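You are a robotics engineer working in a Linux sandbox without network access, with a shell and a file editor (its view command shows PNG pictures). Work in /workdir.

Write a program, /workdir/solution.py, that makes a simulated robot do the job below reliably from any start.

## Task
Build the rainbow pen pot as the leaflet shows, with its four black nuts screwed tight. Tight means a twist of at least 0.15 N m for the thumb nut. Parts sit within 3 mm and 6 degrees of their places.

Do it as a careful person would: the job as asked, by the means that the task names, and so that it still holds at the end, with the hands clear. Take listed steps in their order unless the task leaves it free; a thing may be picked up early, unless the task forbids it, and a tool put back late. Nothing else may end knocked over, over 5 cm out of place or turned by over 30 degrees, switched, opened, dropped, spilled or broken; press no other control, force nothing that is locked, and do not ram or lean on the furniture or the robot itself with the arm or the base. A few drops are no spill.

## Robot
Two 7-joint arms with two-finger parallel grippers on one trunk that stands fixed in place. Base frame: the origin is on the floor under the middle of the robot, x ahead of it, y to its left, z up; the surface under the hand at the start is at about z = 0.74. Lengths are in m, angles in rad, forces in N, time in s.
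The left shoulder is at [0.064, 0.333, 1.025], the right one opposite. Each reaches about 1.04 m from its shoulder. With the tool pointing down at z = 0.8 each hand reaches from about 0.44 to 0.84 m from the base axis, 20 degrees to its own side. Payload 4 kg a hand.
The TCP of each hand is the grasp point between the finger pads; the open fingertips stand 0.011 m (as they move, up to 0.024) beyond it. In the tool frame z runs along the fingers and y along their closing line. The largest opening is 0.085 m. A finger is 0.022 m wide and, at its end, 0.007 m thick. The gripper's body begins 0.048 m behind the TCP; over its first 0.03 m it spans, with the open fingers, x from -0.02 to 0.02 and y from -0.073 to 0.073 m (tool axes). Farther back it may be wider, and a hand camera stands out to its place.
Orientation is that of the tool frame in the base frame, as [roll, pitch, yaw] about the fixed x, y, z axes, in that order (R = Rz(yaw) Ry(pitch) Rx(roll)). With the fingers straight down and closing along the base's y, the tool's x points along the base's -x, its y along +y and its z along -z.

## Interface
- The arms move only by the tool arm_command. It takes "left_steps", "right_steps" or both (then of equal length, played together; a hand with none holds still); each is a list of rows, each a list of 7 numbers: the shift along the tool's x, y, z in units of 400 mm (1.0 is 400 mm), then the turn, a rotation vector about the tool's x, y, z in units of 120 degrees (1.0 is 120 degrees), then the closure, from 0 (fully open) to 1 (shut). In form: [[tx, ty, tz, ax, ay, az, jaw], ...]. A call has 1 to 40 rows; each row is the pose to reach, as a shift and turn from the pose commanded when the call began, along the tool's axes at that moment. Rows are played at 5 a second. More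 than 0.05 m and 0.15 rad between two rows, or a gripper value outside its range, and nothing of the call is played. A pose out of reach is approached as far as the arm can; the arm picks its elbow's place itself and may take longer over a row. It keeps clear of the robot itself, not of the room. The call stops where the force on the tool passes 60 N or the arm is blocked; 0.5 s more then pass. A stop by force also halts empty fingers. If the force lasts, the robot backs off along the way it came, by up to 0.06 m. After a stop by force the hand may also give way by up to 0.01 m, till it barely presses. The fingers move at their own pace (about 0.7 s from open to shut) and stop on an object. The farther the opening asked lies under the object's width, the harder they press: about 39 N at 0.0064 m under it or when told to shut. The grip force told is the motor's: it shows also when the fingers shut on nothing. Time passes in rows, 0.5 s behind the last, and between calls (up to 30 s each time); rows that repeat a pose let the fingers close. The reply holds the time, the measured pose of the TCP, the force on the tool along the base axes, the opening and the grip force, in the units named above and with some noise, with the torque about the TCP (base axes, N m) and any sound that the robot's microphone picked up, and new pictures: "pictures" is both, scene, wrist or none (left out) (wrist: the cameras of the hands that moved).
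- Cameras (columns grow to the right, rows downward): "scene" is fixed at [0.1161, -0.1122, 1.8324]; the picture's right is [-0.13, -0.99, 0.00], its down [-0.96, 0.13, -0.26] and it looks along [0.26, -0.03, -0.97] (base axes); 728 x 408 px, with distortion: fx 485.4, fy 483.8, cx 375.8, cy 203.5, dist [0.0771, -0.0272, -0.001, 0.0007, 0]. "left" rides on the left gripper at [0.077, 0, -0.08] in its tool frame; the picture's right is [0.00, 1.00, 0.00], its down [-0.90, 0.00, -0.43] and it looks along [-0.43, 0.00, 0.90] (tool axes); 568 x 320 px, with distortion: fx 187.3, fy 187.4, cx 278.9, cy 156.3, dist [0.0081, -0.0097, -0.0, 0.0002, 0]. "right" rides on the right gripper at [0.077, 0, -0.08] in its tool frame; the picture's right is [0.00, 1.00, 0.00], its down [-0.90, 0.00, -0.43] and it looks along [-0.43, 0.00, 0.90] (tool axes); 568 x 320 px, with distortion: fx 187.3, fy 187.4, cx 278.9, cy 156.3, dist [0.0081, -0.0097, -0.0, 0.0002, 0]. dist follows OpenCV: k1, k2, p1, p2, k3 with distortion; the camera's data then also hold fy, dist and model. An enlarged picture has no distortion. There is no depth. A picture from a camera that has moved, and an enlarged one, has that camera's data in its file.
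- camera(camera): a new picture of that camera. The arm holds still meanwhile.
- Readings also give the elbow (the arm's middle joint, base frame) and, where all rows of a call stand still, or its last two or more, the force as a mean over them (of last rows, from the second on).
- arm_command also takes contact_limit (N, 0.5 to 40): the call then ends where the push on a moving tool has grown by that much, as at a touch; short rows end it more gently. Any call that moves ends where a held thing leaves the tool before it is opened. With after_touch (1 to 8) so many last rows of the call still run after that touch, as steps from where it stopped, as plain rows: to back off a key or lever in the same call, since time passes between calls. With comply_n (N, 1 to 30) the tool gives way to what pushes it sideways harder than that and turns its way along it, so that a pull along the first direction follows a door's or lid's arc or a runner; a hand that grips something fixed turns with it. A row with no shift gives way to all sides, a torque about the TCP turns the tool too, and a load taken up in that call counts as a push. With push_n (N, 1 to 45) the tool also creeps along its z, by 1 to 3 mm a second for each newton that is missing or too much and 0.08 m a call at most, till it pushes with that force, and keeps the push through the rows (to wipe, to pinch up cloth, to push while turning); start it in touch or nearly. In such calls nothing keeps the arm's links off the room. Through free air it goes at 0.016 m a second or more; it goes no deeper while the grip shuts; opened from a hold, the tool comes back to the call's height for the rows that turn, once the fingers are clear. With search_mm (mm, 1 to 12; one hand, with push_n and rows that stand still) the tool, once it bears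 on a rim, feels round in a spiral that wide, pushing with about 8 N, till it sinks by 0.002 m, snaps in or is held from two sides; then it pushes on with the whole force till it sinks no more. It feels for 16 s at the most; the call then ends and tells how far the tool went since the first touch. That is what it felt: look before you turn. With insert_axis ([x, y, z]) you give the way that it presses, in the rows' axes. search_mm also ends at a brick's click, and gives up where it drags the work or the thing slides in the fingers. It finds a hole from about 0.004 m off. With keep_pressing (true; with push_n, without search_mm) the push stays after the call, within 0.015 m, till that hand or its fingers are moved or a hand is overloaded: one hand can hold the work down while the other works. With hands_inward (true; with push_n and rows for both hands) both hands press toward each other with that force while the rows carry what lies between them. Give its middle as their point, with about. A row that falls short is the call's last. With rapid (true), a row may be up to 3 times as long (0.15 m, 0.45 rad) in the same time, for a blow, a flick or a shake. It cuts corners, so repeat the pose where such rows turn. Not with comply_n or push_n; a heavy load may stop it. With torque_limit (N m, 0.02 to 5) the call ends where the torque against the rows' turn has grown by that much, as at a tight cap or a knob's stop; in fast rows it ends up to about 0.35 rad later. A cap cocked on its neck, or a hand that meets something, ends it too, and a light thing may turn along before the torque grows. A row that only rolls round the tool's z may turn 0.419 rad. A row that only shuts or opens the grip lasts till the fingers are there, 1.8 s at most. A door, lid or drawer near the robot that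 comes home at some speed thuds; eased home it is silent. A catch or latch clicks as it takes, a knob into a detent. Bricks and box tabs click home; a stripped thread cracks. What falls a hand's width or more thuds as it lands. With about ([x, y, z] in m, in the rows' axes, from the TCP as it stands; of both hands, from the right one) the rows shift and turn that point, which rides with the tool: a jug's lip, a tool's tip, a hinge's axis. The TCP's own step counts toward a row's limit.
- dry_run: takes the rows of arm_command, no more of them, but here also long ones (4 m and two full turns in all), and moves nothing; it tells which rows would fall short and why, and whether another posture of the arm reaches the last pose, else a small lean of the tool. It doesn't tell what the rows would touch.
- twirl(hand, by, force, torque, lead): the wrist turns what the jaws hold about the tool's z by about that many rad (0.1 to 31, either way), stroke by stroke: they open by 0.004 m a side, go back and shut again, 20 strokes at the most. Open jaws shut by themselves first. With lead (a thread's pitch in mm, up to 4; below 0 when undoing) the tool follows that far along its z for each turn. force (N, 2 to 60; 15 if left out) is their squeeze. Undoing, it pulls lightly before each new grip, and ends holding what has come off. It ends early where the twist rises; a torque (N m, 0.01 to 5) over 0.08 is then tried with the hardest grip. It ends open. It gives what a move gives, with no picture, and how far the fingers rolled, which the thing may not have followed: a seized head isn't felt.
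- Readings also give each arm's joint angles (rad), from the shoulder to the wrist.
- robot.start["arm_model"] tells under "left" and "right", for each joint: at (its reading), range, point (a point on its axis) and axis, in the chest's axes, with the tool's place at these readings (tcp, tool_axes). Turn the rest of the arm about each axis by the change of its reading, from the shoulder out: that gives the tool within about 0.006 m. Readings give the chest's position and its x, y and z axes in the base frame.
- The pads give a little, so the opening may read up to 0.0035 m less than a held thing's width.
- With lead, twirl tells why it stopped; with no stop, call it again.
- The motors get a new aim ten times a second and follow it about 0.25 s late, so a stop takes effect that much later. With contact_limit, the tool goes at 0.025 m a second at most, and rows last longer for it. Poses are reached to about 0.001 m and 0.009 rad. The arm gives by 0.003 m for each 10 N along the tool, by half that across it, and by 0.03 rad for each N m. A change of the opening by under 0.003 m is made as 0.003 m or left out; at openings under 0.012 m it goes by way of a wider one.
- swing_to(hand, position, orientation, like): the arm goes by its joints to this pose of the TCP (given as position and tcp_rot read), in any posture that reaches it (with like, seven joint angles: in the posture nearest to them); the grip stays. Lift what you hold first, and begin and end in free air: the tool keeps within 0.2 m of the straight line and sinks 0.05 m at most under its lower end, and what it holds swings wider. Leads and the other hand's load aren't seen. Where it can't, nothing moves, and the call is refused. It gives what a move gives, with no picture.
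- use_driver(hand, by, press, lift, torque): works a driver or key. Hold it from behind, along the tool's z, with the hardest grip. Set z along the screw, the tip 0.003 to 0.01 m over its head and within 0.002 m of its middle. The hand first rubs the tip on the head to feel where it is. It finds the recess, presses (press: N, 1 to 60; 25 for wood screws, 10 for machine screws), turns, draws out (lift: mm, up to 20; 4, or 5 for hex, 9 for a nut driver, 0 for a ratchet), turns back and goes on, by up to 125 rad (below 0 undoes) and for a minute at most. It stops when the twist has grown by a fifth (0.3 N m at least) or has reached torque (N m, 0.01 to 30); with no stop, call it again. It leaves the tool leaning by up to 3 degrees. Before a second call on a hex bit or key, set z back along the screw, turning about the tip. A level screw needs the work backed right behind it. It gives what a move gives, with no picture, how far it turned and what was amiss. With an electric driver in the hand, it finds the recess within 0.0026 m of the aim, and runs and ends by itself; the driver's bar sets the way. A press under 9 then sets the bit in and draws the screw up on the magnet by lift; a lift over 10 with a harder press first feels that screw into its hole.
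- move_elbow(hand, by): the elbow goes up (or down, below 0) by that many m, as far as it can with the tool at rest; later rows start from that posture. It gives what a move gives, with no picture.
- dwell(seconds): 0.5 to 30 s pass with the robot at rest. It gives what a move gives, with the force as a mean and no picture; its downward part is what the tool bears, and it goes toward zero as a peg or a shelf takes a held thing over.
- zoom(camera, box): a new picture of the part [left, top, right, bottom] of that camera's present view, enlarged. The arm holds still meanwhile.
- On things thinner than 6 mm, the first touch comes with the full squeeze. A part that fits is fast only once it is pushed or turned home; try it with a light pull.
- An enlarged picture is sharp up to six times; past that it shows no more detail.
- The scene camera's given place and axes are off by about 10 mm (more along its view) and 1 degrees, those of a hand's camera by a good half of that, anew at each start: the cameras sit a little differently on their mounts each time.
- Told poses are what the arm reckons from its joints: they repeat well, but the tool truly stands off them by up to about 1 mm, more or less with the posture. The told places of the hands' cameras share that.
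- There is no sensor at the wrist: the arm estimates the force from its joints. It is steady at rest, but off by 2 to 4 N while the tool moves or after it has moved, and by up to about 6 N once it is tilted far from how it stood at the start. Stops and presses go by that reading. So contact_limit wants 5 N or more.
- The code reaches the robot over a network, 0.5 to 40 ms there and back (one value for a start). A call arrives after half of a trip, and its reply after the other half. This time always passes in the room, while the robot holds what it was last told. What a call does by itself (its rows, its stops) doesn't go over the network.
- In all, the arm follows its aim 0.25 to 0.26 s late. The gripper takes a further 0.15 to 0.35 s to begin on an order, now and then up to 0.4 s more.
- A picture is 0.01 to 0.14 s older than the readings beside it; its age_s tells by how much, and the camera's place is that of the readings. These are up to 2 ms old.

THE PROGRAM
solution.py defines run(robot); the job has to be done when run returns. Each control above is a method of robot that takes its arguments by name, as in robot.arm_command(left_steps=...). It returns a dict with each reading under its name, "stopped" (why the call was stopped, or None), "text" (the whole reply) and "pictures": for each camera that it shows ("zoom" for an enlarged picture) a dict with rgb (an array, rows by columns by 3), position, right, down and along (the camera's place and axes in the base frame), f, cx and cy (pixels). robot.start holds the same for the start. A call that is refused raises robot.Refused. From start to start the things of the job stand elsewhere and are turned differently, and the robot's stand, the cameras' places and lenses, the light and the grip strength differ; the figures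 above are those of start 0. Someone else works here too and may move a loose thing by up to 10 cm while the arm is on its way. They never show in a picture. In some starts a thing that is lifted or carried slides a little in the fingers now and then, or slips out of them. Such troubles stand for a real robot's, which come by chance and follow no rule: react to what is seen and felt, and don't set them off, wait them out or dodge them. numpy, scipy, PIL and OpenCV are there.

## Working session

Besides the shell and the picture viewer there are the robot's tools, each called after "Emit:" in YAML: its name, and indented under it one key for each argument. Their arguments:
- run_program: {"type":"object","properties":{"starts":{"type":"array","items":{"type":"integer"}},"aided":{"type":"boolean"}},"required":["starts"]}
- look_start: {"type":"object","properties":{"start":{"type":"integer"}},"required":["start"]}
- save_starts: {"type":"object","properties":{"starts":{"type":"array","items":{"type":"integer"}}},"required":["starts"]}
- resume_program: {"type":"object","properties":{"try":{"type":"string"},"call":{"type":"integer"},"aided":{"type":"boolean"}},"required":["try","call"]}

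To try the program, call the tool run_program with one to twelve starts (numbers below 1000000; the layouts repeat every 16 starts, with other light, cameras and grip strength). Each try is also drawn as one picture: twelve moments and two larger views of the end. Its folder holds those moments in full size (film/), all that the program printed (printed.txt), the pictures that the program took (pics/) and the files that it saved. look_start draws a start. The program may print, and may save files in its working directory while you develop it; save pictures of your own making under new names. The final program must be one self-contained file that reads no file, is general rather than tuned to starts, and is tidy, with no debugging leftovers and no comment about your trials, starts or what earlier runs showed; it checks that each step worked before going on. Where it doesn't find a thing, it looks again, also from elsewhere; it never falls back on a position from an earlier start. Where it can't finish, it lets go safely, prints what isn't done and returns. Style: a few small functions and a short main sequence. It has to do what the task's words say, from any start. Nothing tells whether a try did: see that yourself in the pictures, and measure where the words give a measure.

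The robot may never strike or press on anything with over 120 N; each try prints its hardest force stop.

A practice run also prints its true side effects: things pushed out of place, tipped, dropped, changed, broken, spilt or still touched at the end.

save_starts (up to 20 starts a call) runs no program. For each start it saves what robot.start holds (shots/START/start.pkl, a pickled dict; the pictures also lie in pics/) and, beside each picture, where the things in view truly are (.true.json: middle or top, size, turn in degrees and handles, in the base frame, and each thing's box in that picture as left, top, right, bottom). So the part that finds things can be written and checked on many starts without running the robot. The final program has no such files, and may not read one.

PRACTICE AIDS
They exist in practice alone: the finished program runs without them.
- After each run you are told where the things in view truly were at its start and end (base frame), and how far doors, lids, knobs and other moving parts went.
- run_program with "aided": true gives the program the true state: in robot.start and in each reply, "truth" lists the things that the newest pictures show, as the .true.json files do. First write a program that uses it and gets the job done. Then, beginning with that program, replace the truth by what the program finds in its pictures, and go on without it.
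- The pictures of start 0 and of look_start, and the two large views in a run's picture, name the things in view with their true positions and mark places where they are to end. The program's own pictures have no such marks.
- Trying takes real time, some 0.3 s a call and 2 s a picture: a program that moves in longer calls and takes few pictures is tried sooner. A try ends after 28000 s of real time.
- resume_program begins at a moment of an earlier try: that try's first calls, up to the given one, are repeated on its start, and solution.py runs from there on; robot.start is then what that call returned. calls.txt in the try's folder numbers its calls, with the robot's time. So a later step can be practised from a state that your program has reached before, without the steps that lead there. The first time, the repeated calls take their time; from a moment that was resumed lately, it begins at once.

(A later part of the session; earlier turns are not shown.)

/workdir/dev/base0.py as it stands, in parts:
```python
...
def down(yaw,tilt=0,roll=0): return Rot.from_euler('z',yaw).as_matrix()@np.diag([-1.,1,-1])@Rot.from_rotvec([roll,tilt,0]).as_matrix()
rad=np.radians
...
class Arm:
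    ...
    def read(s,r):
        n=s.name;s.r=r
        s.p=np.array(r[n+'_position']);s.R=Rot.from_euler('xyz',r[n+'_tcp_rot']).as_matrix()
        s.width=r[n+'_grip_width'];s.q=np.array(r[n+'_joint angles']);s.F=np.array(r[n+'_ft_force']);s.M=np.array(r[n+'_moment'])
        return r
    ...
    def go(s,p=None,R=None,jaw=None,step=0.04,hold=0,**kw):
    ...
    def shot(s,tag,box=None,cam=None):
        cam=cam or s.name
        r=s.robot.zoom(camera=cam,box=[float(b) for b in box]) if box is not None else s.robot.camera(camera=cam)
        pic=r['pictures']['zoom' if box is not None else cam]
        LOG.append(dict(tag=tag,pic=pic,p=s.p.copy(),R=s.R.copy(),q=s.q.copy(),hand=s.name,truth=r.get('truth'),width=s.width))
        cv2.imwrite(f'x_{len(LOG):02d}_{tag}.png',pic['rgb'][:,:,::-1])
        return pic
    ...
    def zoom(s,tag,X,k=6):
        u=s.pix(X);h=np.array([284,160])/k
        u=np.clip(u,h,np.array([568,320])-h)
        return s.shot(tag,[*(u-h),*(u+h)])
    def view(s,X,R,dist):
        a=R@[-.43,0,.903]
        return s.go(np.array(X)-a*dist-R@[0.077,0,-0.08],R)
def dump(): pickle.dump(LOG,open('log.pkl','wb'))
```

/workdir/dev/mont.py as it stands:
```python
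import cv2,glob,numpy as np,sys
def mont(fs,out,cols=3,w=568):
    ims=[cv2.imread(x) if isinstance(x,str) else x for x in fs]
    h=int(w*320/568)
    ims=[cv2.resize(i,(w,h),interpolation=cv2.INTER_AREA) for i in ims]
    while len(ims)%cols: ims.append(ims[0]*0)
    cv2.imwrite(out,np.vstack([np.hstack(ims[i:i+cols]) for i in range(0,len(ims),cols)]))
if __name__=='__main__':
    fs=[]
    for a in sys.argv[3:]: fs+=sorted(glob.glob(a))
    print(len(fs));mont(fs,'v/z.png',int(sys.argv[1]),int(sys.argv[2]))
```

View /workdir/v/z.png

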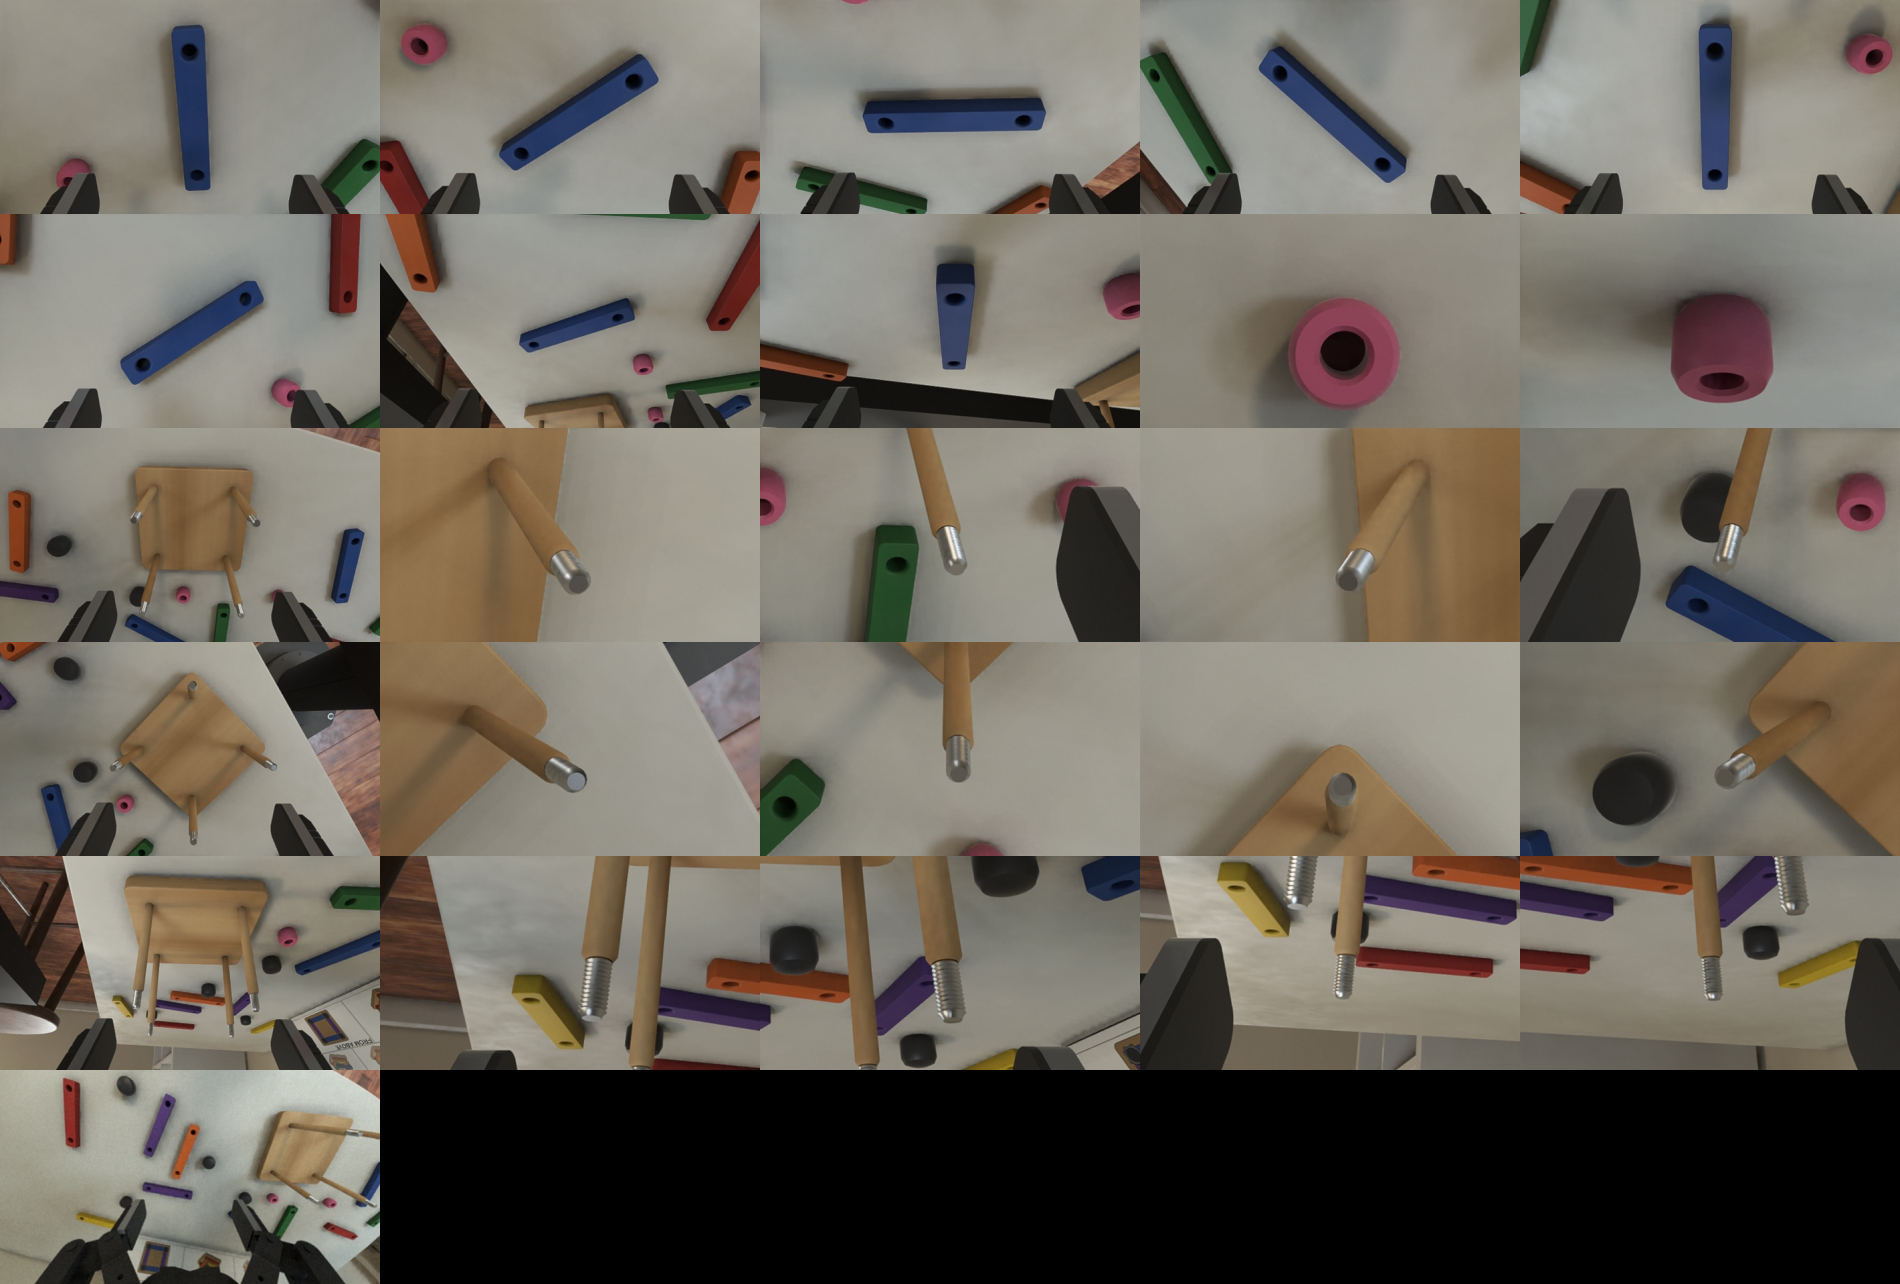

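```bash
cd /workdir; cat > dev/fit0.py <<'E'
import numpy as np,cv2,pickle
from scipy.spatial.transform import Rotation as Rot
from scipy.ndimage import map_coordinates,gaussian_filter1d
from scipy.optimize import least_squares
def proj(pic,X,off):
    R=np.array([pic['right'],pic['down'],pic['along']]).T
    u,_,vt=np.linalg.svd(R);R=u@vt
    c=((X-pic['position'])@R-off[:3])@Rot.from_rotvec(off[3:]).as_matrix()
    x=c[:,:2]/c[:,2:]
    if 'dist' in pic:
        k1,k2,p1,p2,_=pic['dist'];r2=(x**2).sum(1,keepdims=True);a,b=x.T
        x=x*(1+k1*r2+k2*r2**2)+np.c_[2*p1*a*b+p2*(r2[:,0]+2*a*a),p1*(r2[:,0]+2*b*b)+2*p2*a*b]
    return x*[pic['f'],pic.get('fy',pic['f'])]+[pic['cx'],pic['cy']]
def slab(l,w,r,prof,n=24):
    a=(np.arange(n)+.5)*2*np.pi/n;d=np.c_[np.cos(a),np.sin(a)]
    return np.vstack([np.c_[np.sign(d)*[l/2-r,w/2-r]+d*(r-i),np.full(n,z)] for i,z in prof])
def place(P,x,y,z,yaw): return P@Rot.from_euler('z',yaw).as_matrix().T+[x,y,z]
def outline(pic,X,off,gap=4):
    u=proj(pic,X,off);h=cv2.convexHull(u.astype('f4'),returnPoints=False)[:,0];j=np.roll(h,-1)
    d=u[j]-u[h];L=np.hypot(*d.T);c=np.r_[0,np.cumsum(L)];s=np.arange(gap/2,c[-1],gap);k=np.searchsorted(c,s)-1
    t=(s-c[k])/L[k];n=np.c_[d[k,1],-d[k,0]]/L[k,None]
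    return h[k],j[k],t[:,None],n
def edges(pic,u,n,rng,chroma=True):
    s=np.arange(-rng-3,rng+3.01,.25);P=u[:,None]+s[None,:,None]*n[:,None]
    im=pic['rgb'].astype(float)
    v=np.stack([map_coordinates(im[...,c],[P[...,1],P[...,0]],order=1,mode='nearest') for c in range(3)],-1)
    g=np.linalg.norm(gaussian_filter1d(v,3,axis=1,order=1),axis=2)
    if chroma:
        c=v/(v.sum(2,keepdims=True)+20);g=g*np.linalg.norm(gaussian_filter1d(c,5,axis=1,order=1),axis=2)
    g=g[:,12:-12];s=s[12:-12];k=g.argmax(1)
    return u+s[k,None]*n,g.max(1)
def solve(items,x0,free,ranges,chroma=True,prior=None):
    # items: (pic, f(x)->points), x[:6] camera offset
    x=np.array(x0,float)
    for rng in ranges:
        obs=[]
        for pic,f in items:
            X=f(x);a,b,t,n=outline(pic,X,x[:6]);u=proj(pic,X[a]*(1-t)+X[b]*t,x[:6]);e,g=edges(pic,u,n,rng,chroma);obs.append((pic,f,a,b,t,n,e))
        def res(d):
            y=x.copy();y[free]+=d*1e-3;o=[]
            for pic,f,a,b,t,n,e in obs:
                X=f(y);o.append(((proj(pic,X[a]*(1-t)+X[b]*t,y[:6])-e)*n).sum(1))
            return np.concatenate(o+[d*1e-2])
        r=least_squares(res,np.zeros(len(free)),loss='cauchy',f_scale=max(.5,rng/8),diff_step=None);x[free]+=r.x*1e-3
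    return x,np.median(abs(r.fun))
def draw(pic,pieces,off,k=2):
    im=cv2.resize(pic['rgb'][:,:,::-1].copy(),None,fx=k,fy=k,interpolation=cv2.INTER_CUBIC)
    for X in pieces:
        u=(proj(pic,X,off)+.5)*k-.5;cv2.polylines(im,[(cv2.convexHull(u.astype('f4'))*16).astype(int)],True,(0,255,0),1,cv2.LINE_AA,4)
    return im
E
cat > dev/g1.py <<'E'
from fit0 import *
from mont import mont
L=pickle.load(open('../runs/004_start15/log.pkl','rb'))
def stick(x):
    l,w,h,r,c=x[10:15]
    return place(slab(l,w,r,[(c,0),(0,c),(0,h-c),(c,h)]),*x[6:10])
x=np.r_[np.zeros(6),.431,.114,.74,np.radians(21),.112,.018,.012,.003,.0006]
it=[(l['pic'],stick) for l in L[:8]]
x,e=solve(it,x,list(range(8))+[9],[30,20,10,5,3]);print(np.round(x*1e3,2),e)
x,e=solve(it,x,list(range(10)),[5,3,2]);print(np.round(x*1e3,2),e)
x,e=solve(it,x,list(range(15)),[3,2,2]);print(np.round(x*1e3,2),e)
for i in it:
    y,e=solve([i],x,[6,7,9],[3,2]);print(np.round((y-x)[[6,7,9]]*1e3,2),e)
np.save('off.npy',x[:6])
mont([draw(l['pic'],[stick(x)],x[:6]) for l in L[:8:2]],'../v/z.png',2,900)
E
cd dev; time python3 g1.py
```

```text
[-1.9500e+00 -5.1100e+00 -6.8800e+00  2.1200e+00 -3.8200e+00 -3.8100e+00
  4.3170e+02  1.1439e+02  7.4000e+02  3.6188e+02  1.1200e+02  1.8000e+01
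  1.2000e+01  3.0000e+00  6.0000e-01] 0.2451767621630201
[-1.3200e+00 -5.5600e+00 -6.2600e+00  2.0200e+00 -7.0200e+00  1.1700e+00
  4.3170e+02  1.1443e+02  7.3919e+02  3.5601e+02  1.1200e+02  1.8000e+01
  1.2000e+01  3.0000e+00  6.0000e-01] 0.2342633368450155
[-1.4300e+00 -5.2800e+00 -5.0200e+00  3.1400e+00 -6.4100e+00  4.5000e-01
  4.3168e+02  1.1442e+02  7.3984e+02  3.5683e+02  1.1111e+02  1.7850e+01
  1.0760e+01  3.1300e+00 -1.2000e-01] 0.14895949278859766
[0.29 0.11 0.43] 0.2339147574602539
[ 0.02  0.08 -0.75] 0.24537005247769528
[ 0.11 -0.07 -0.72] 0.01652338298841692
[-0.01 -0.01  0.13] 0.1807184316775681
[-0.27  0.02  0.44] 0.03066740348088574
[0.16 0.07 0.76] 0.2306777975389998
[-0.11 -0.12 -3.36] 0.01547082027292898
[-0.32 -0.24  0.46] 0.1977209605702062
real	0m2.293s
user	0m3.505s
sys	0m0.138s
```

View /workdir/v/z.png

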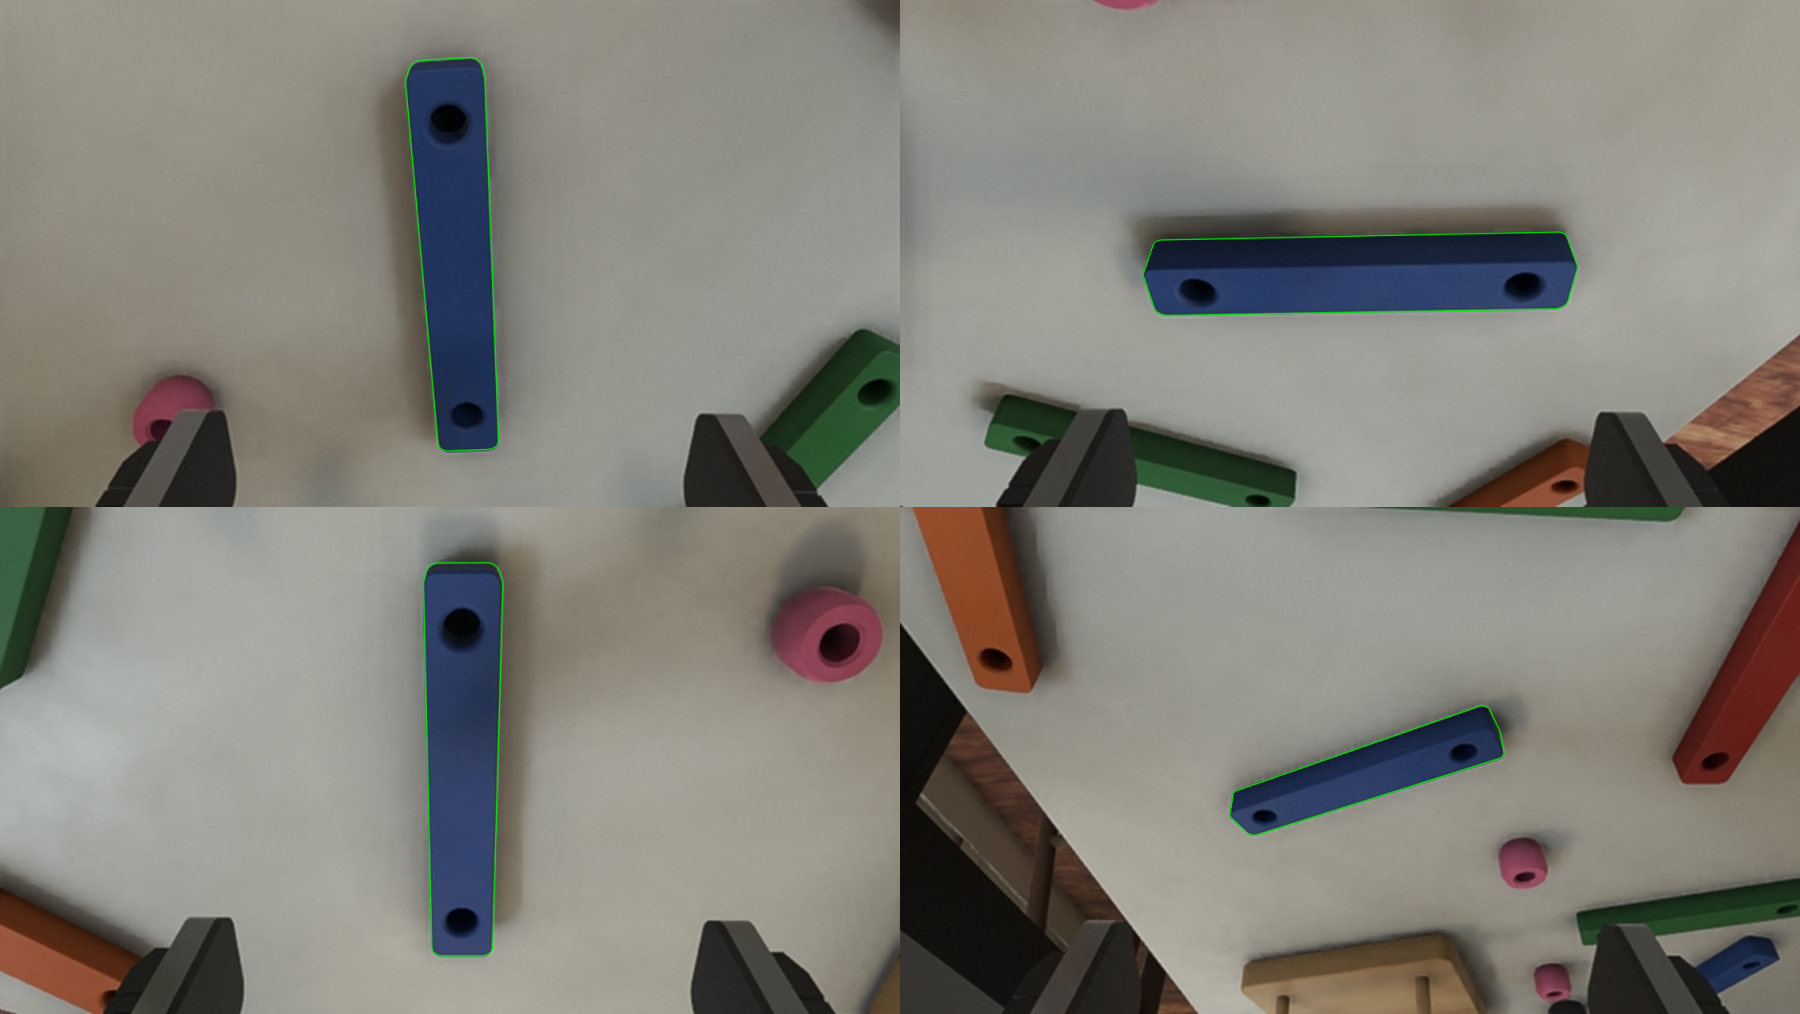

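```bash
cd /workdir/dev; python3 - <<'E'
import re
s=open('fit0.py').read()
s=s.replace("""k=g.argmax(1)
    return u+s[k,None]*n,g.max(1)""","""k=np.clip(g.argmax(1),1,len(s)-2);i=np.arange(len(k));a,b,c=g[i,k-1],g[i,k],g[i,k+1]
    d=np.clip((a-c)/(2*np.minimum(a-2*b+c,-1e-9)),-.5,.5)*.25
    return u+(s[k]+d)[:,None]*n,g.max(1)""")
open('fit0.py','w').write(s)
E
cat > g2.py <<'E'
from fit0 import *
from mont import mont
np.set_printoptions(suppress=True,linewidth=150)
L=pickle.load(open('../runs/004_start15/log.pkl','rb'))
def stick(x):
    l,w,h,r,c=x[10:15]
    return place(slab(l,w,r,[(c,0),(0,c),(0,h-c),(c,h)]),*x[6:10])
x=np.r_[np.zeros(6),.431,.114,.74,np.radians(21),.112,.018,.012,.003,.0006]
it=[(l['pic'],stick) for l in L[:8]]
x,e=solve(it,x,list(range(8))+[9],[30,20,10,5,3]);print(np.round(x*1e3,2),e)
x,e=solve(it,x,list(range(10)),[3,2,2],False);print(np.round(x*1e3,2),e)
x,e=solve(it,x,list(range(12))+[13,14],[2,2,2],False);print(np.round(x*1e3,2),e)
for i in it:
    y,e=solve([i],x,[6,7,9],[2,2],False);print(np.round((y-x)[[6,7,9]]*1e3,2),e)
off=x[:6]
# base
def plate(x): return place(slab(x[10],x[10],x[11],[(x[13],0),(0,x[13]),(0,x[12]-x[13]),(x[13],x[12])],48),*x[6:10])
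def post(a,b):
    def f(x): return place(slab(2*x[15],2*x[15],x[15],[(0,x[12]),(0,x[16])])+[a*x[14],b*x[14],0],*x[6:10])
    return f
def tip(a,b):
    def f(x): return place(slab(2*x[17],2*x[17],x[17],[(0,x[16]),(0,x[18]-x[19]),(x[19],x[18])])+[a*x[14],b*x[14],0],*x[6:10])
    return f
x=np.r_[off,.418,-.104,.74,np.radians(13),.128,.008,.012,.001,.044,.004,.102,.003,.117,.001]
B=[l['pic'] for l in L if l['tag']=='base'];T=[l['pic'] for l in L if l['tag']=='tip']
C=((-1,1),(1,1),(-1,-1),(1,-1))
x,e=solve([(p,plate) for p in B],x,[6,7,9,12],[8,4,3]);print(np.round(x*1e3,2),e)
x,e=solve([(p,plate) for p in B],x,[6,7,9,10,11,12],[3,2],False);print(np.round(x*1e3,2),e)
it=[(p,plate) for p in B]+[(p,post(*c)) for p in B for c in C]
x,e=solve(it,x,[6,7,9,10,11,12,14,15],[5,3,2],False);print(np.round(x*1e3,2),e)
it2=[(p,f(*C[i%4])) for i,p in enumerate(T) for f in (post,tip)]
x,e=solve(it+it2,x,[6,7,9,10,11,12,14,15,16,17,18,19],[8,6,4,3],False);print(np.round(x*1e3,2),e)
x,e=solve(it+it2,x,[0,1,2,3,4,5,6,7,8,9,10,11,12,14,15,16,17,18,19],[3,3,3],False);print(np.round(x*1e3,2),e)
np.save('x.npy',x)
mont([draw(p,[plate(x)]+[f(*c)(x) for c in C for f in (post,tip)],x[:6]) for p in [B[1],B[2],T[4],T[8]]],'../v/z.png',2,900)
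E
time python3 g2.py
```

```text
[ -1.93  -5.16  -6.89   1.88  -3.98  -3.57 431.7  114.39 740.   361.55 112.    18.    12.     3.     0.6 ] 0.21910098373381556
[ -1.43  -5.63  -5.99   1.42  -6.45   0.43 431.72 114.43 739.27 356.99 112.    18.    12.     3.     0.6 ] 0.14556733141159736
[ -1.38  -5.37  -5.5    2.96  -6.66   0.92 431.7  114.44 739.1  356.34 111.59  17.99  12.     3.14   0.46] 0.1261920064933103
[0.2  0.07 0.56] 0.07692393033675746
[-0.05  0.02 -0.92] 0.11348602544934666
[ 0.07 -0.08 -0.64] 0.09200781046425725
[-0.01 -0.01  0.56] 0.04305845549051788
[-0.21  0.03  0.41] 0.1334991611027961
[0.14 0.08 0.74] 0.06476080290599778
[-0.12 -0.13 -4.33] 0.04156480531188049
[-0.48 -0.33  0.75] 0.1162346224048597
[  -1.38   -5.37   -5.5     2.96   -6.66    0.92  418.92 -103.88  740.    220.5   128.      8.     16.17    1.     44.      4.    102.      3.
  117.      1.  ] 0.24882630392645977
[  -1.38   -5.37   -5.5     2.96   -6.66    0.92  418.81 -103.63  740.    220.67  127.51    7.67   16.6     1.     44.      4.    102.      3.
  117.      1.  ] 0.2601914167005731
[  -1.38   -5.37   -5.5     2.96   -6.66    0.92  418.59 -103.72  740.    219.98  127.38    7.57   16.77    1.     42.92    3.98  102.      3.
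  117.      1.  ] 0.2912617670349125
[  -1.38   -5.37   -5.5     2.96   -6.66    0.92  418.52 -103.51  740.    220.11  127.16    7.45   17.13    1.     42.86    4.    103.27    2.78
  115.8     0.35] 0.741948953120254
[  -1.9    -4.86   25.19    0.52   -1.83   -6.1   418.66 -103.21  746.55  228.17  109.62    6.32   17.12    1.     36.96    3.45   91.29    2.53
  102.34    1.22] 0.404115868211707
real	0m8.634s
user	0m15.488s
sys	0m0.103s
```

View /workdir/v/z.png

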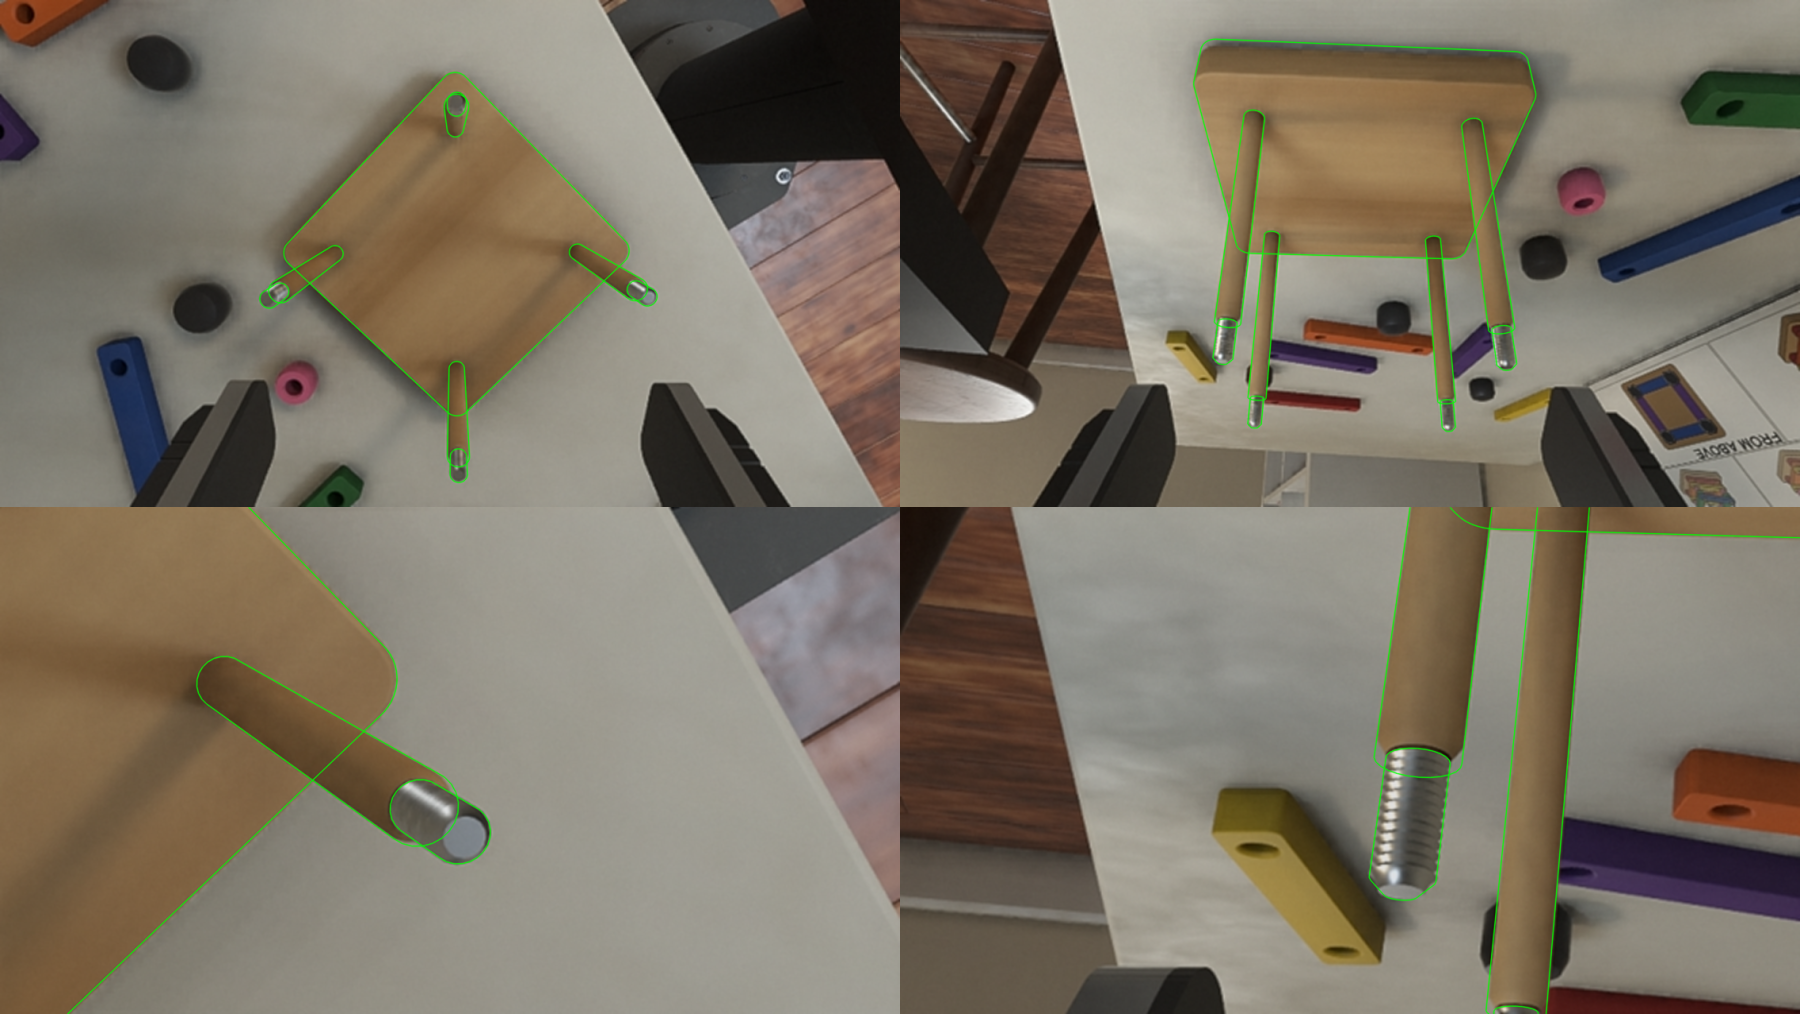

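```bash
cd /workdir/dev; cat > g3.py <<'E'
from fit0 import *
from mont import mont
np.set_printoptions(suppress=True,linewidth=150)
L=pickle.load(open('../runs/004_start15/log.pkl','rb'))
def stick(x): return place(slab(.112,.018,.003,[(.0005,0),(0,.0005),(0,.0115),(.0005,.012)]),x[22],x[23],x[8],x[24])
def plate(x): return place(slab(x[10],x[10],x[11],[(x[13],x[21]),(0,x[21]+x[13]),(0,x[12]-x[13]),(x[13],x[12])],48),*x[6:10])
def post(a,b):
    def f(x): return place(slab(2*x[15],2*x[15],x[15],[(0,x[12]),(0,x[16]-x[20]),(x[20],x[16])])+[a*x[14],b*x[14],0],*x[6:10])
    return f
def tip(a,b):
    def f(x): return place(slab(2*x[17],2*x[17],x[17],[(0,x[16]),(0,x[18]-x[19]),(x[19],x[18])])+[a*x[14],b*x[14],0],*x[6:10])
    return f
def bead(x):
    r,i1,i2=x[27:30]
    return place(slab(2*r,2*r,r,[(i1,0),(i2,.003),(0,.008),(i2,.013),(i1,.016)],48),x[25],x[26],x[8],0)
x=np.r_[np.array([-1.38,-5.37,-5.5,2.96,-6.66,0.92])*1e-3,.4186,-.1037,.7395,.22,.128,.008,.016,.001,.043,.004,.104,.003,.117,.001,.001,0.0005,.4317,.1144,.3565,.5005,.047,.0105,.0015,.0004]
B=[l['pic'] for l in L if l['tag']=='base'];T=[l['pic'] for l in L if l['tag']=='tip']
C=((-1,1),(1,1),(-1,-1),(1,-1))
it=[(p,plate) for p in B]+[(p,post(*c)) for p in B for c in C]+[(l['pic'],stick) for l in L[:8]]
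it2=[(p,f(*C[i%4])) for i,p in enumerate(T) for f in (post,tip)]
it3=[(l['pic'],bead) for l in L if l['tag']=='bead']
x,e=solve(it3,x,[25,26],[15,8,4],True)
fr=[i for i in range(30) if i not in (10,13,20)]
x,e=solve(it+it2+it3,x,fr,[5,4,3,3],False);print(dict(enumerate(np.round(x*1e3,2).tolist())),e)
np.save('x.npy',x)
# hole spacing: orthophoto of the stick's top
ims=[]
for l in L[:2]+L[4:5]:
    g=np.stack(np.meshgrid(np.arange(-600,601),np.arange(-120,121)),-1).reshape(-1,2)*1e-4
    u=proj(l['pic'],place(np.c_[g,np.full(len(g),.012)],x[22],x[23],x[8],x[24]),x[:6]).reshape(241,1201,2).astype('f4')
    im=cv2.remap(cv2.convertScaleAbs(l['pic']['rgb'][:,:,::-1],alpha=2),u[...,0],u[...,1],cv2.INTER_CUBIC)
    for s in (-430,430):
        for r in (45,55): cv2.circle(im,(600+s,120),r,(0,255,0),1)
    ims.append(im)
cv2.imwrite('../v/z.png',np.vstack(ims+[np.hstack([cv2.resize(draw(p,[f(x)],x[:6]),(600+i,338)) for i,(p,f) in enumerate(it3)])]))
E
time python3 g3.py
```

```text
{0: -2.29, 1: -5.77, 2: -6.45, 3: 0.54, 4: -2.01, 5: -5.68, 6: 418.67, 7: -103.26, 8: 739.44, 9: 227.69, 10: 128.0, 11: 8.2, 12: 17.65, 13: 1.0, 14: 43.03, 15: 4.01, 16: 104.02, 17: 2.92, 18: 117.17, 19: 1.3, 20: 1.0, 21: -1.51, 22: 431.76, 23: 114.39, 24: 364.17, 25: 500.29, 26: 47.63, 27: 10.5, 28: 1.16, 29: -0.05} 0.3428029248570886
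real	0m9.231s
user	0m15.122s
sys	0m0.079s
```

View /workdir/v/z.png

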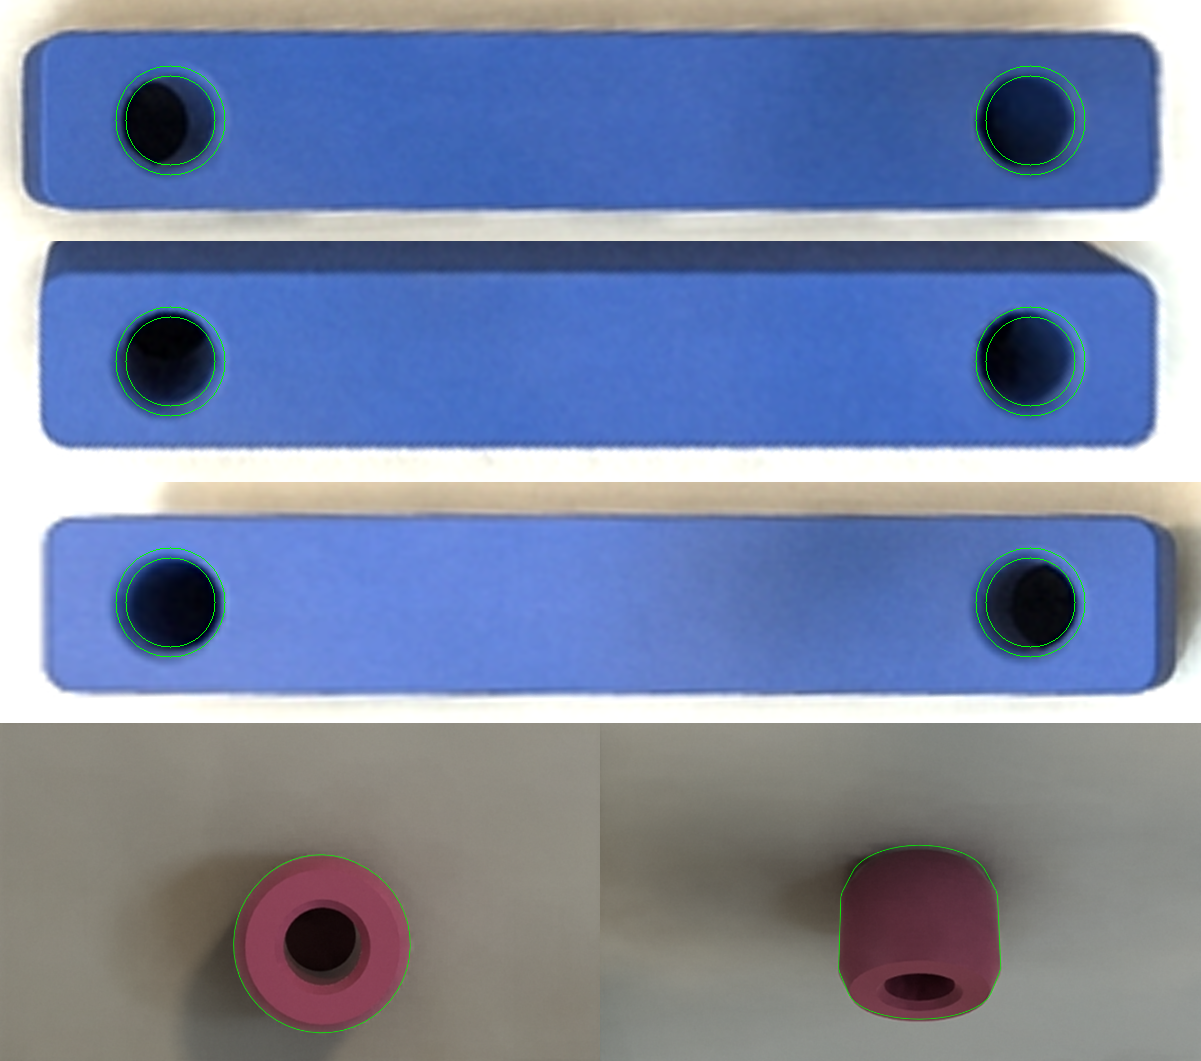

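```bash
cd /workdir; cat > dev/e3.py <<'E'
def run(robot):
    L,Rr=Arm(robot,'left'),Arm(robot,'right')
    S=np.array([0.4317,0.1144,0.766]);sy=0.364
    B=np.array([0.4187,-0.1033,0]);by=0.2277;Rz=Rot.from_euler('z',by).as_matrix()
    Rr.view([0.42,-0.06,0.83],down(rad(103),-0.9),0.33)
    L.go(S+[0,0,0.1],down(sy),jaw=0.55);L.go(S,hold=1);L.go(jaw=1.0,hold=1)
    print(L.r['text'].split('right_pos')[0])
    L.shot('held',[140,60,420,250])
    L.go(S+[0,0,0.13])
    P=B+Rz@[0,0.043,0]
    for off in ([0,0,0],[0.002,0,0],[0,0.002,0]):
        Q=P+Rz@off
        L.go(Q+[0,0,0.895],down(by));L.go(Q+[0,0,0.887],hold=1)
        if not any(off): L.shot('above');L.shot('side',[190,90,370,200],'right')
        for z in (0.882,0.879,0.876,0.870,0.866,0.86):
            r=L.go(Q+[0,0,z],contact_limit=6)
            if r['stopped']:break
        L.shot('in',[140,60,420,250])
        L.go(Q+[0,0,0.895])
    Q=P
    L.go(Q+[0,0,0.887],hold=1)
    L.go(Q+[0,0,0.783],contact_limit=8)
    L.shot('down');L.shot('side',[190,90,370,200],'right')
    L.go(jaw=0.68,hold=2)
    L.go(Q+[0,0,0.90]);L.shot('after')
    Rr.go([0.5,-0.3,0.95],down(0.3));Rr.go([0.5,-0.27,0.85],down(0.3));Rr.shot('nut');Rr.zoom('nut',[0.52,-0.253,0.75],4)
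    dump()
E
cat dev/base0.py dev/e3.py > solution.py
```

```text
(no output)
```

Emit:
run_program:
  starts: [15]

```text
start 15: the program ran to its end; ended at 44 s after 49 calls; force stops 0; side effects: none; picture: runs/005_start15/film.png
truly, at the start (base frame, m): pot base middle [0.418, -0.104, 0.798], turned -167.0 degrees; drilled stick middle [0.486, -0.519, 0.746], turned 178.0 degrees; drilled stick middle [0.568, 0.158, 0.746], turned 84.0 degrees; drilled stick middle [0.49, -0.311, 0.746], turned -4.0 degrees; drilled stick middle [0.335, 0.23, 0.746], turned -106.0 degrees; drilled stick middle [0.73, -0.466, 0.746], turned 87.0 degrees; drilled stick middle [0.349, -0.409, 0.746], turned 106.0 degrees; barrel bead middle [0.397, 0.284, 0.748], turned -123.0 degrees; barrel bead middle [0.5, 0.047, 0.748], turned -141.0 degrees; barrel bead middle [0.688, 0.051, 0.748], turned -30.0 degrees; barrel bead middle [0.529, -0.089, 0.748], turned 27.0 degrees; drilled stick middle [0.471, 0.231, 0.746], turned 171.0 degrees; drilled stick middle [0.591, -0.013, 0.746], turned -167.0 degrees; drilled stick middle [0.621, -0.108, 0.746], turned -113.0 degrees; drilled stick middle [0.431, 0.114, 0.746], turned 21.0 degrees; drilled stick middle [0.46, -0.37, 0.746], turned -10.0 degrees
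truly, at the end (base frame, m): pot base middle [0.419, -0.103, 0.798], turned -167.0 degrees; drilled stick middle [0.486, -0.519, 0.746], turned 178.0 degrees; drilled stick middle [0.568, 0.158, 0.746], turned 84.0 degrees; drilled stick middle [0.49, -0.311, 0.746], turned -4.0 degrees; drilled stick middle [0.335, 0.23, 0.746], turned -106.0 degrees; drilled stick middle [0.73, -0.466, 0.746], turned 87.0 degrees; drilled stick middle [0.349, -0.409, 0.746], turned 106.0 degrees; barrel bead middle [0.397, 0.284, 0.748], turned -123.0 degrees; barrel bead middle [0.5, 0.047, 0.748], turned -141.0 degrees; barrel bead middle [0.688, 0.051, 0.748], turned -30.0 degrees; barrel bead middle [0.529, -0.089, 0.748], turned 27.0 degrees; drilled stick middle [0.471, 0.231, 0.746], turned 171.0 degrees; drilled stick middle [0.591, -0.013, 0.746], turned -167.0 degrees; drilled stick middle [0.621, -0.108, 0.746], turned -113.0 degrees; drilled stick middle [0.41, -0.061, 0.764], turned 13.0 degrees; drilled stick middle [0.46, -0.37, 0.746], turned -10.0 degrees
.895 ] e [ 0.1 -0.4  0.2] [-1 -2  1] w 0.018 F [-0.1  1.5 -1.3] 
l t 17.9 to [ 0.4109 -0.061   0.895 ] e [ 0.1 -0.8 -0.1] [ 1 -2  1] w 0.018 F [ 0.2 -0.1 -0.2] 
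l t 18.9 to [ 0.4109 -0.061   0.887 ] e [ 0.1 -0.7  0.1] [ 1 -2  1] w 0.018 F [-1.7  0.8  0.1] 
l t 19.6 to [ 0.4109 -0.061   0.882 ] e [-0.2 -0.2  0.3] [ 1 -2  1] w 0.018 F [-0.7  0.3 -0.1] 
l t 20.4 to [ 0.4109 -0.061   0.879 ] e [-0.3 -0.  -0.2] [1 0 1] w 0.018 F [-0.1 -1.2  0.3] 
l t 21.2 to [ 0.4109 -0.061   0.876 ] e [-0.2 -0.  -0.2] [ 1 -2  1] w 0.018 F [-0.1  0.3  0.6] 
l t 21.9 to [ 0.4109 -0.061   0.87  ] e [ 0.2 -0.4  0.1] [ 1 -2  1] w 0.018 F [-0.8  0.6 -0.5] 
l t 22.6 to [ 0.4109 -0.061   0.866 ] e [-0.6 -0.6  2.4] [ 0 -2 -2] w 0.018 F [-1.9  0.3  4. ] 
l t 23.6 to [ 0.4109 -0.061   0.86  ] e [-0.8 -0.4  8.1] [ 0 -2  1] w 0.018 F [-0.2  0.8  0. ] stopped in row 1 (left hand): the force on the tool changed by as much as was asked; the commanded pose now lies on the row's line, as far along as the tool got
l t 24.4 to [ 0.4109 -0.061   0.895 ] e [0.9 0.5 0.2] [0 0 0] w 0.018 F [-1.1  0.5 -1.3] 
l t 25.1 to [ 0.4085 -0.0595  0.895 ] e [ 0.9 -0.2  0.4] [ 0 -2  1] w 0.018 F [-1.6 -0.5 -1.8] 
l t 26.0 to [ 0.4085 -0.0595  0.887 ] e [ 1.  -0.3  0.2] [ 0 -2  1] w 0.018 F [-0.5 -0.1 -0.8] 
l t 26.7 to [ 0.4085 -0.0595  0.882 ] e [1.  0.5 0.2] [ 0 -2  1] w 0.018 F [ 0.2 -0.3  0.6] 
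l t 27.4 to [ 0.4085 -0.0595  0.879 ] e [ 0.7 -0.  -0.3] [ 0 -2 -1] w 0.018 F [ 0.8 -0.8 -0.1] 
l t 28.2 to [ 0.4085 -0.0595  0.876 ] e [0.8 0.4 0.5] [ 0 -2  1] w 0.018 F [ 0.3  0.3 -0.4] 
l t 28.9 to [ 0.4085 -0.0595  0.87  ] e [ 1.3 -0.   0.3] [ 0 -2  1] w 0.018 F [-0.3  0.7  0.2] 
l t 29.8 to [ 0.4085 -0.0595  0.866 ] e [ 1.1 -0.3  0.6] [-1 -2 -1] w 0.018 F [-0.4 -0.5 -0.5] 
l t 30.6 to [ 0.4085 -0.0595  0.86  ] e [ 1.4 -0.3 -0.1] [ 0 -2  1] w 0.018 F [ 0.2  0.3 -0.4] 
l t 31.3 to [ 0.4085 -0.0595  0.895 ] e [1.3 0.2 0.4] [ 0 -2  1] w 0.018 F [-0.2  1.  -0.1] 
l t 32.2 to [ 0.409  -0.0614  0.887 ] e [ 0.6 -0.4  0.4] [ 0 -2  1] w 0.018 F [-0.6  0.6  0.8] 
l t 36.9 to [ 0.409  -0.0614  0.783 ] e [ 1.  -0.2  1.3] [ 0 -2  1] w 0.018 F [-1.   0.2  3.2] 
l t 38.9 to [ 0.409  -0.0614  0.783 ] e [ 0.9 -0.1  1.3] [ 0 -2  1] w 0.0272 F [-0.8  0.1  0.5] 
l t 40.0 to [ 0.409  -0.0614  0.9   ] e [0.6 0.3 0.8] [-1 -2  1] w 0.0272 F [-0.9 -0.3 -0.8] 
r t 43.3 to [ 0.5  -0.3   0.95] e [-0.2 -0.2 -0.5] [ 1 -2  1] w 0.0852 F [-3.2  1.4  0.1] 
r t 44.4 to [ 0.5  -0.27  0.85] e [ 0.  -1.1 -0.2] [ 0 -4  1] w 0.0852 F [-0.8  0.4  0.3]
```

```bash
cd /workdir; head -32 runs/005_start15/printed.txt; python3 dev/mont.py 4 470 'runs/005_start15/x_*.png'
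```

```text
r t 3.3 to [ 0.4675 -0.2657  0.9147] e [ 0.2 -0.4 -0.1] [ 0 -4 -2] w 0.0852 F [-4.4  0.5 -2.5] 
l t 5.1 to [0.4317 0.1144 0.866 ] e [0.2 0.  0.2] [ 3 -2 -2] w 0.038 F [-0.3  0.5  0.1] 
l t 6.4 to [0.4317 0.1144 0.766 ] e [-0.2 -0.6 -0.6] [ 2 -1 -2] w 0.038 F [ 0.2  0.2 -1.1] 
l t 7.9 to [0.4317 0.1144 0.766 ] e [-0.3 -0.8  0.4] [ 3 -2 -2] w 0.018 F [-0.8  0.  -1. ] 
time: 7.9
left_position: [0.4314, 0.1136, 0.7664]
left_tcp_rot: [3.14, 0.003, -2.78]
left_ft_force: [-0.8, 0.0, -1.0]
left_mean force: [-0.4, 0.03, -1.28]
left_moment: [0.25, -0.31, -0.04]
left_grip_width: 0.018
left_grasp_force: 42.0
left_joint angles: [0.407, 0.71, -0.176, 1.908, 0.229, 0.543, 2.044]
left_elbow: [0.3131, 0.227, 1.345]

l t 9.4 to [0.4317 0.1144 0.896 ] e [-0.2 -0.8  0.7] [ 3 -2 -4] w 0.018 F [ 0.2 -0.6 -0.5] 
l t 11.1 to [ 0.409  -0.0614  0.895 ] e [-0.2 -0.7  0.2] [-3 -4  1] w 0.018 F [ 0.1  0.  -0.7] 
l t 12.0 to [ 0.409  -0.0614  0.887 ] e [ 0.1 -0.7  0.2] [-2 -6  1] w 0.018 F [-1.1  0.6 -0.8] 
l t 12.8 to [ 0.409  -0.0614  0.882 ] e [ 0.  -0.2  0.2] [-2 -6  1] w 0.018 F [ 0.   0.  -0.4] 
l t 13.5 to [ 0.409  -0.0614  0.879 ] e [-0.1 -0.6  0.3] [-2 -6  1] w 0.018 F [ 0.   0.6 -0.4] 
l t 14.2 to [ 0.409  -0.0614  0.876 ] e [ 0.  -0.8 -0.5] [-3 -4  1] w 0.018 F [-0.5  0.5  0.4] 
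l t 15.0 to [ 0.409  -0.0614  0.87  ] e [ 0.2  0.2 -0.4] [-3 -4  1] w 0.018 F [-0.1  1.6 -0.8] 
l t 15.7 to [ 0.409  -0.0614  0.866 ] e [-0.1 -0.4 -0.1] [-4 -6  1] w 0.018 F [-0.5  0.1 -0.6] 
l t 16.5 to [ 0.409  -0.0614  0.86  ] e [ 0.1 -0.3 -0.1] [-3 -4  1] w 0.018 F [-0.6 -0.4 -1.4] 
l t 17.2 to [ 0.409  -0.0614  0.895 ] e [ 0.1 -0.4  0.2] [-1 -2  1] w 0.018 F [-0.1  1.5 -1.3] 
l t 17.9 to [ 0.4109 -0.061   0.895 ] e [ 0.1 -0.8 -0.1] [ 1 -2  1] w 0.018 F [ 0.2 -0.1 -0.2] 
l t 18.9 to [ 0.4109 -0.061   0.887 ] e [ 0.1 -0.7  0.1] [ 1 -2  1] w 0.018 F [-1.7  0.8  0.1] 
l t 19.6 to [ 0.4109 -0.061   0.882 ] e [-0.2 -0.2  0.3] [ 1 -2  1] w 0.018 F [-0.7  0.3 -0.1] 
l t 20.4 to [ 0.4109 -0.061   0.879 ] e [-0.3 -0.  -0.2] [1 0 1] w 0.018 F [-0.1 -1.2  0.3] 
l t 21.2 to [ 0.4109 -0.061   0.876 ] e [-0.2 -0.  -0.2] [ 1 -2  1] w 0.018 F [-0.1  0.3  0.6] 
l t 21.9 to [ 0.4109 -0.061   0.87  ] e [ 0.2 -0.4  0.1] [ 1 -2  1] w 0.018 F [-0.8  0.6 -0.5] 
l t 22.6 to [ 0.4109 -0.061   0.866 ] e [-0.6 -0.6  2.4] [ 0 -2 -2] w 0.018 F [-1.9  0.3  4. ] 
11
```

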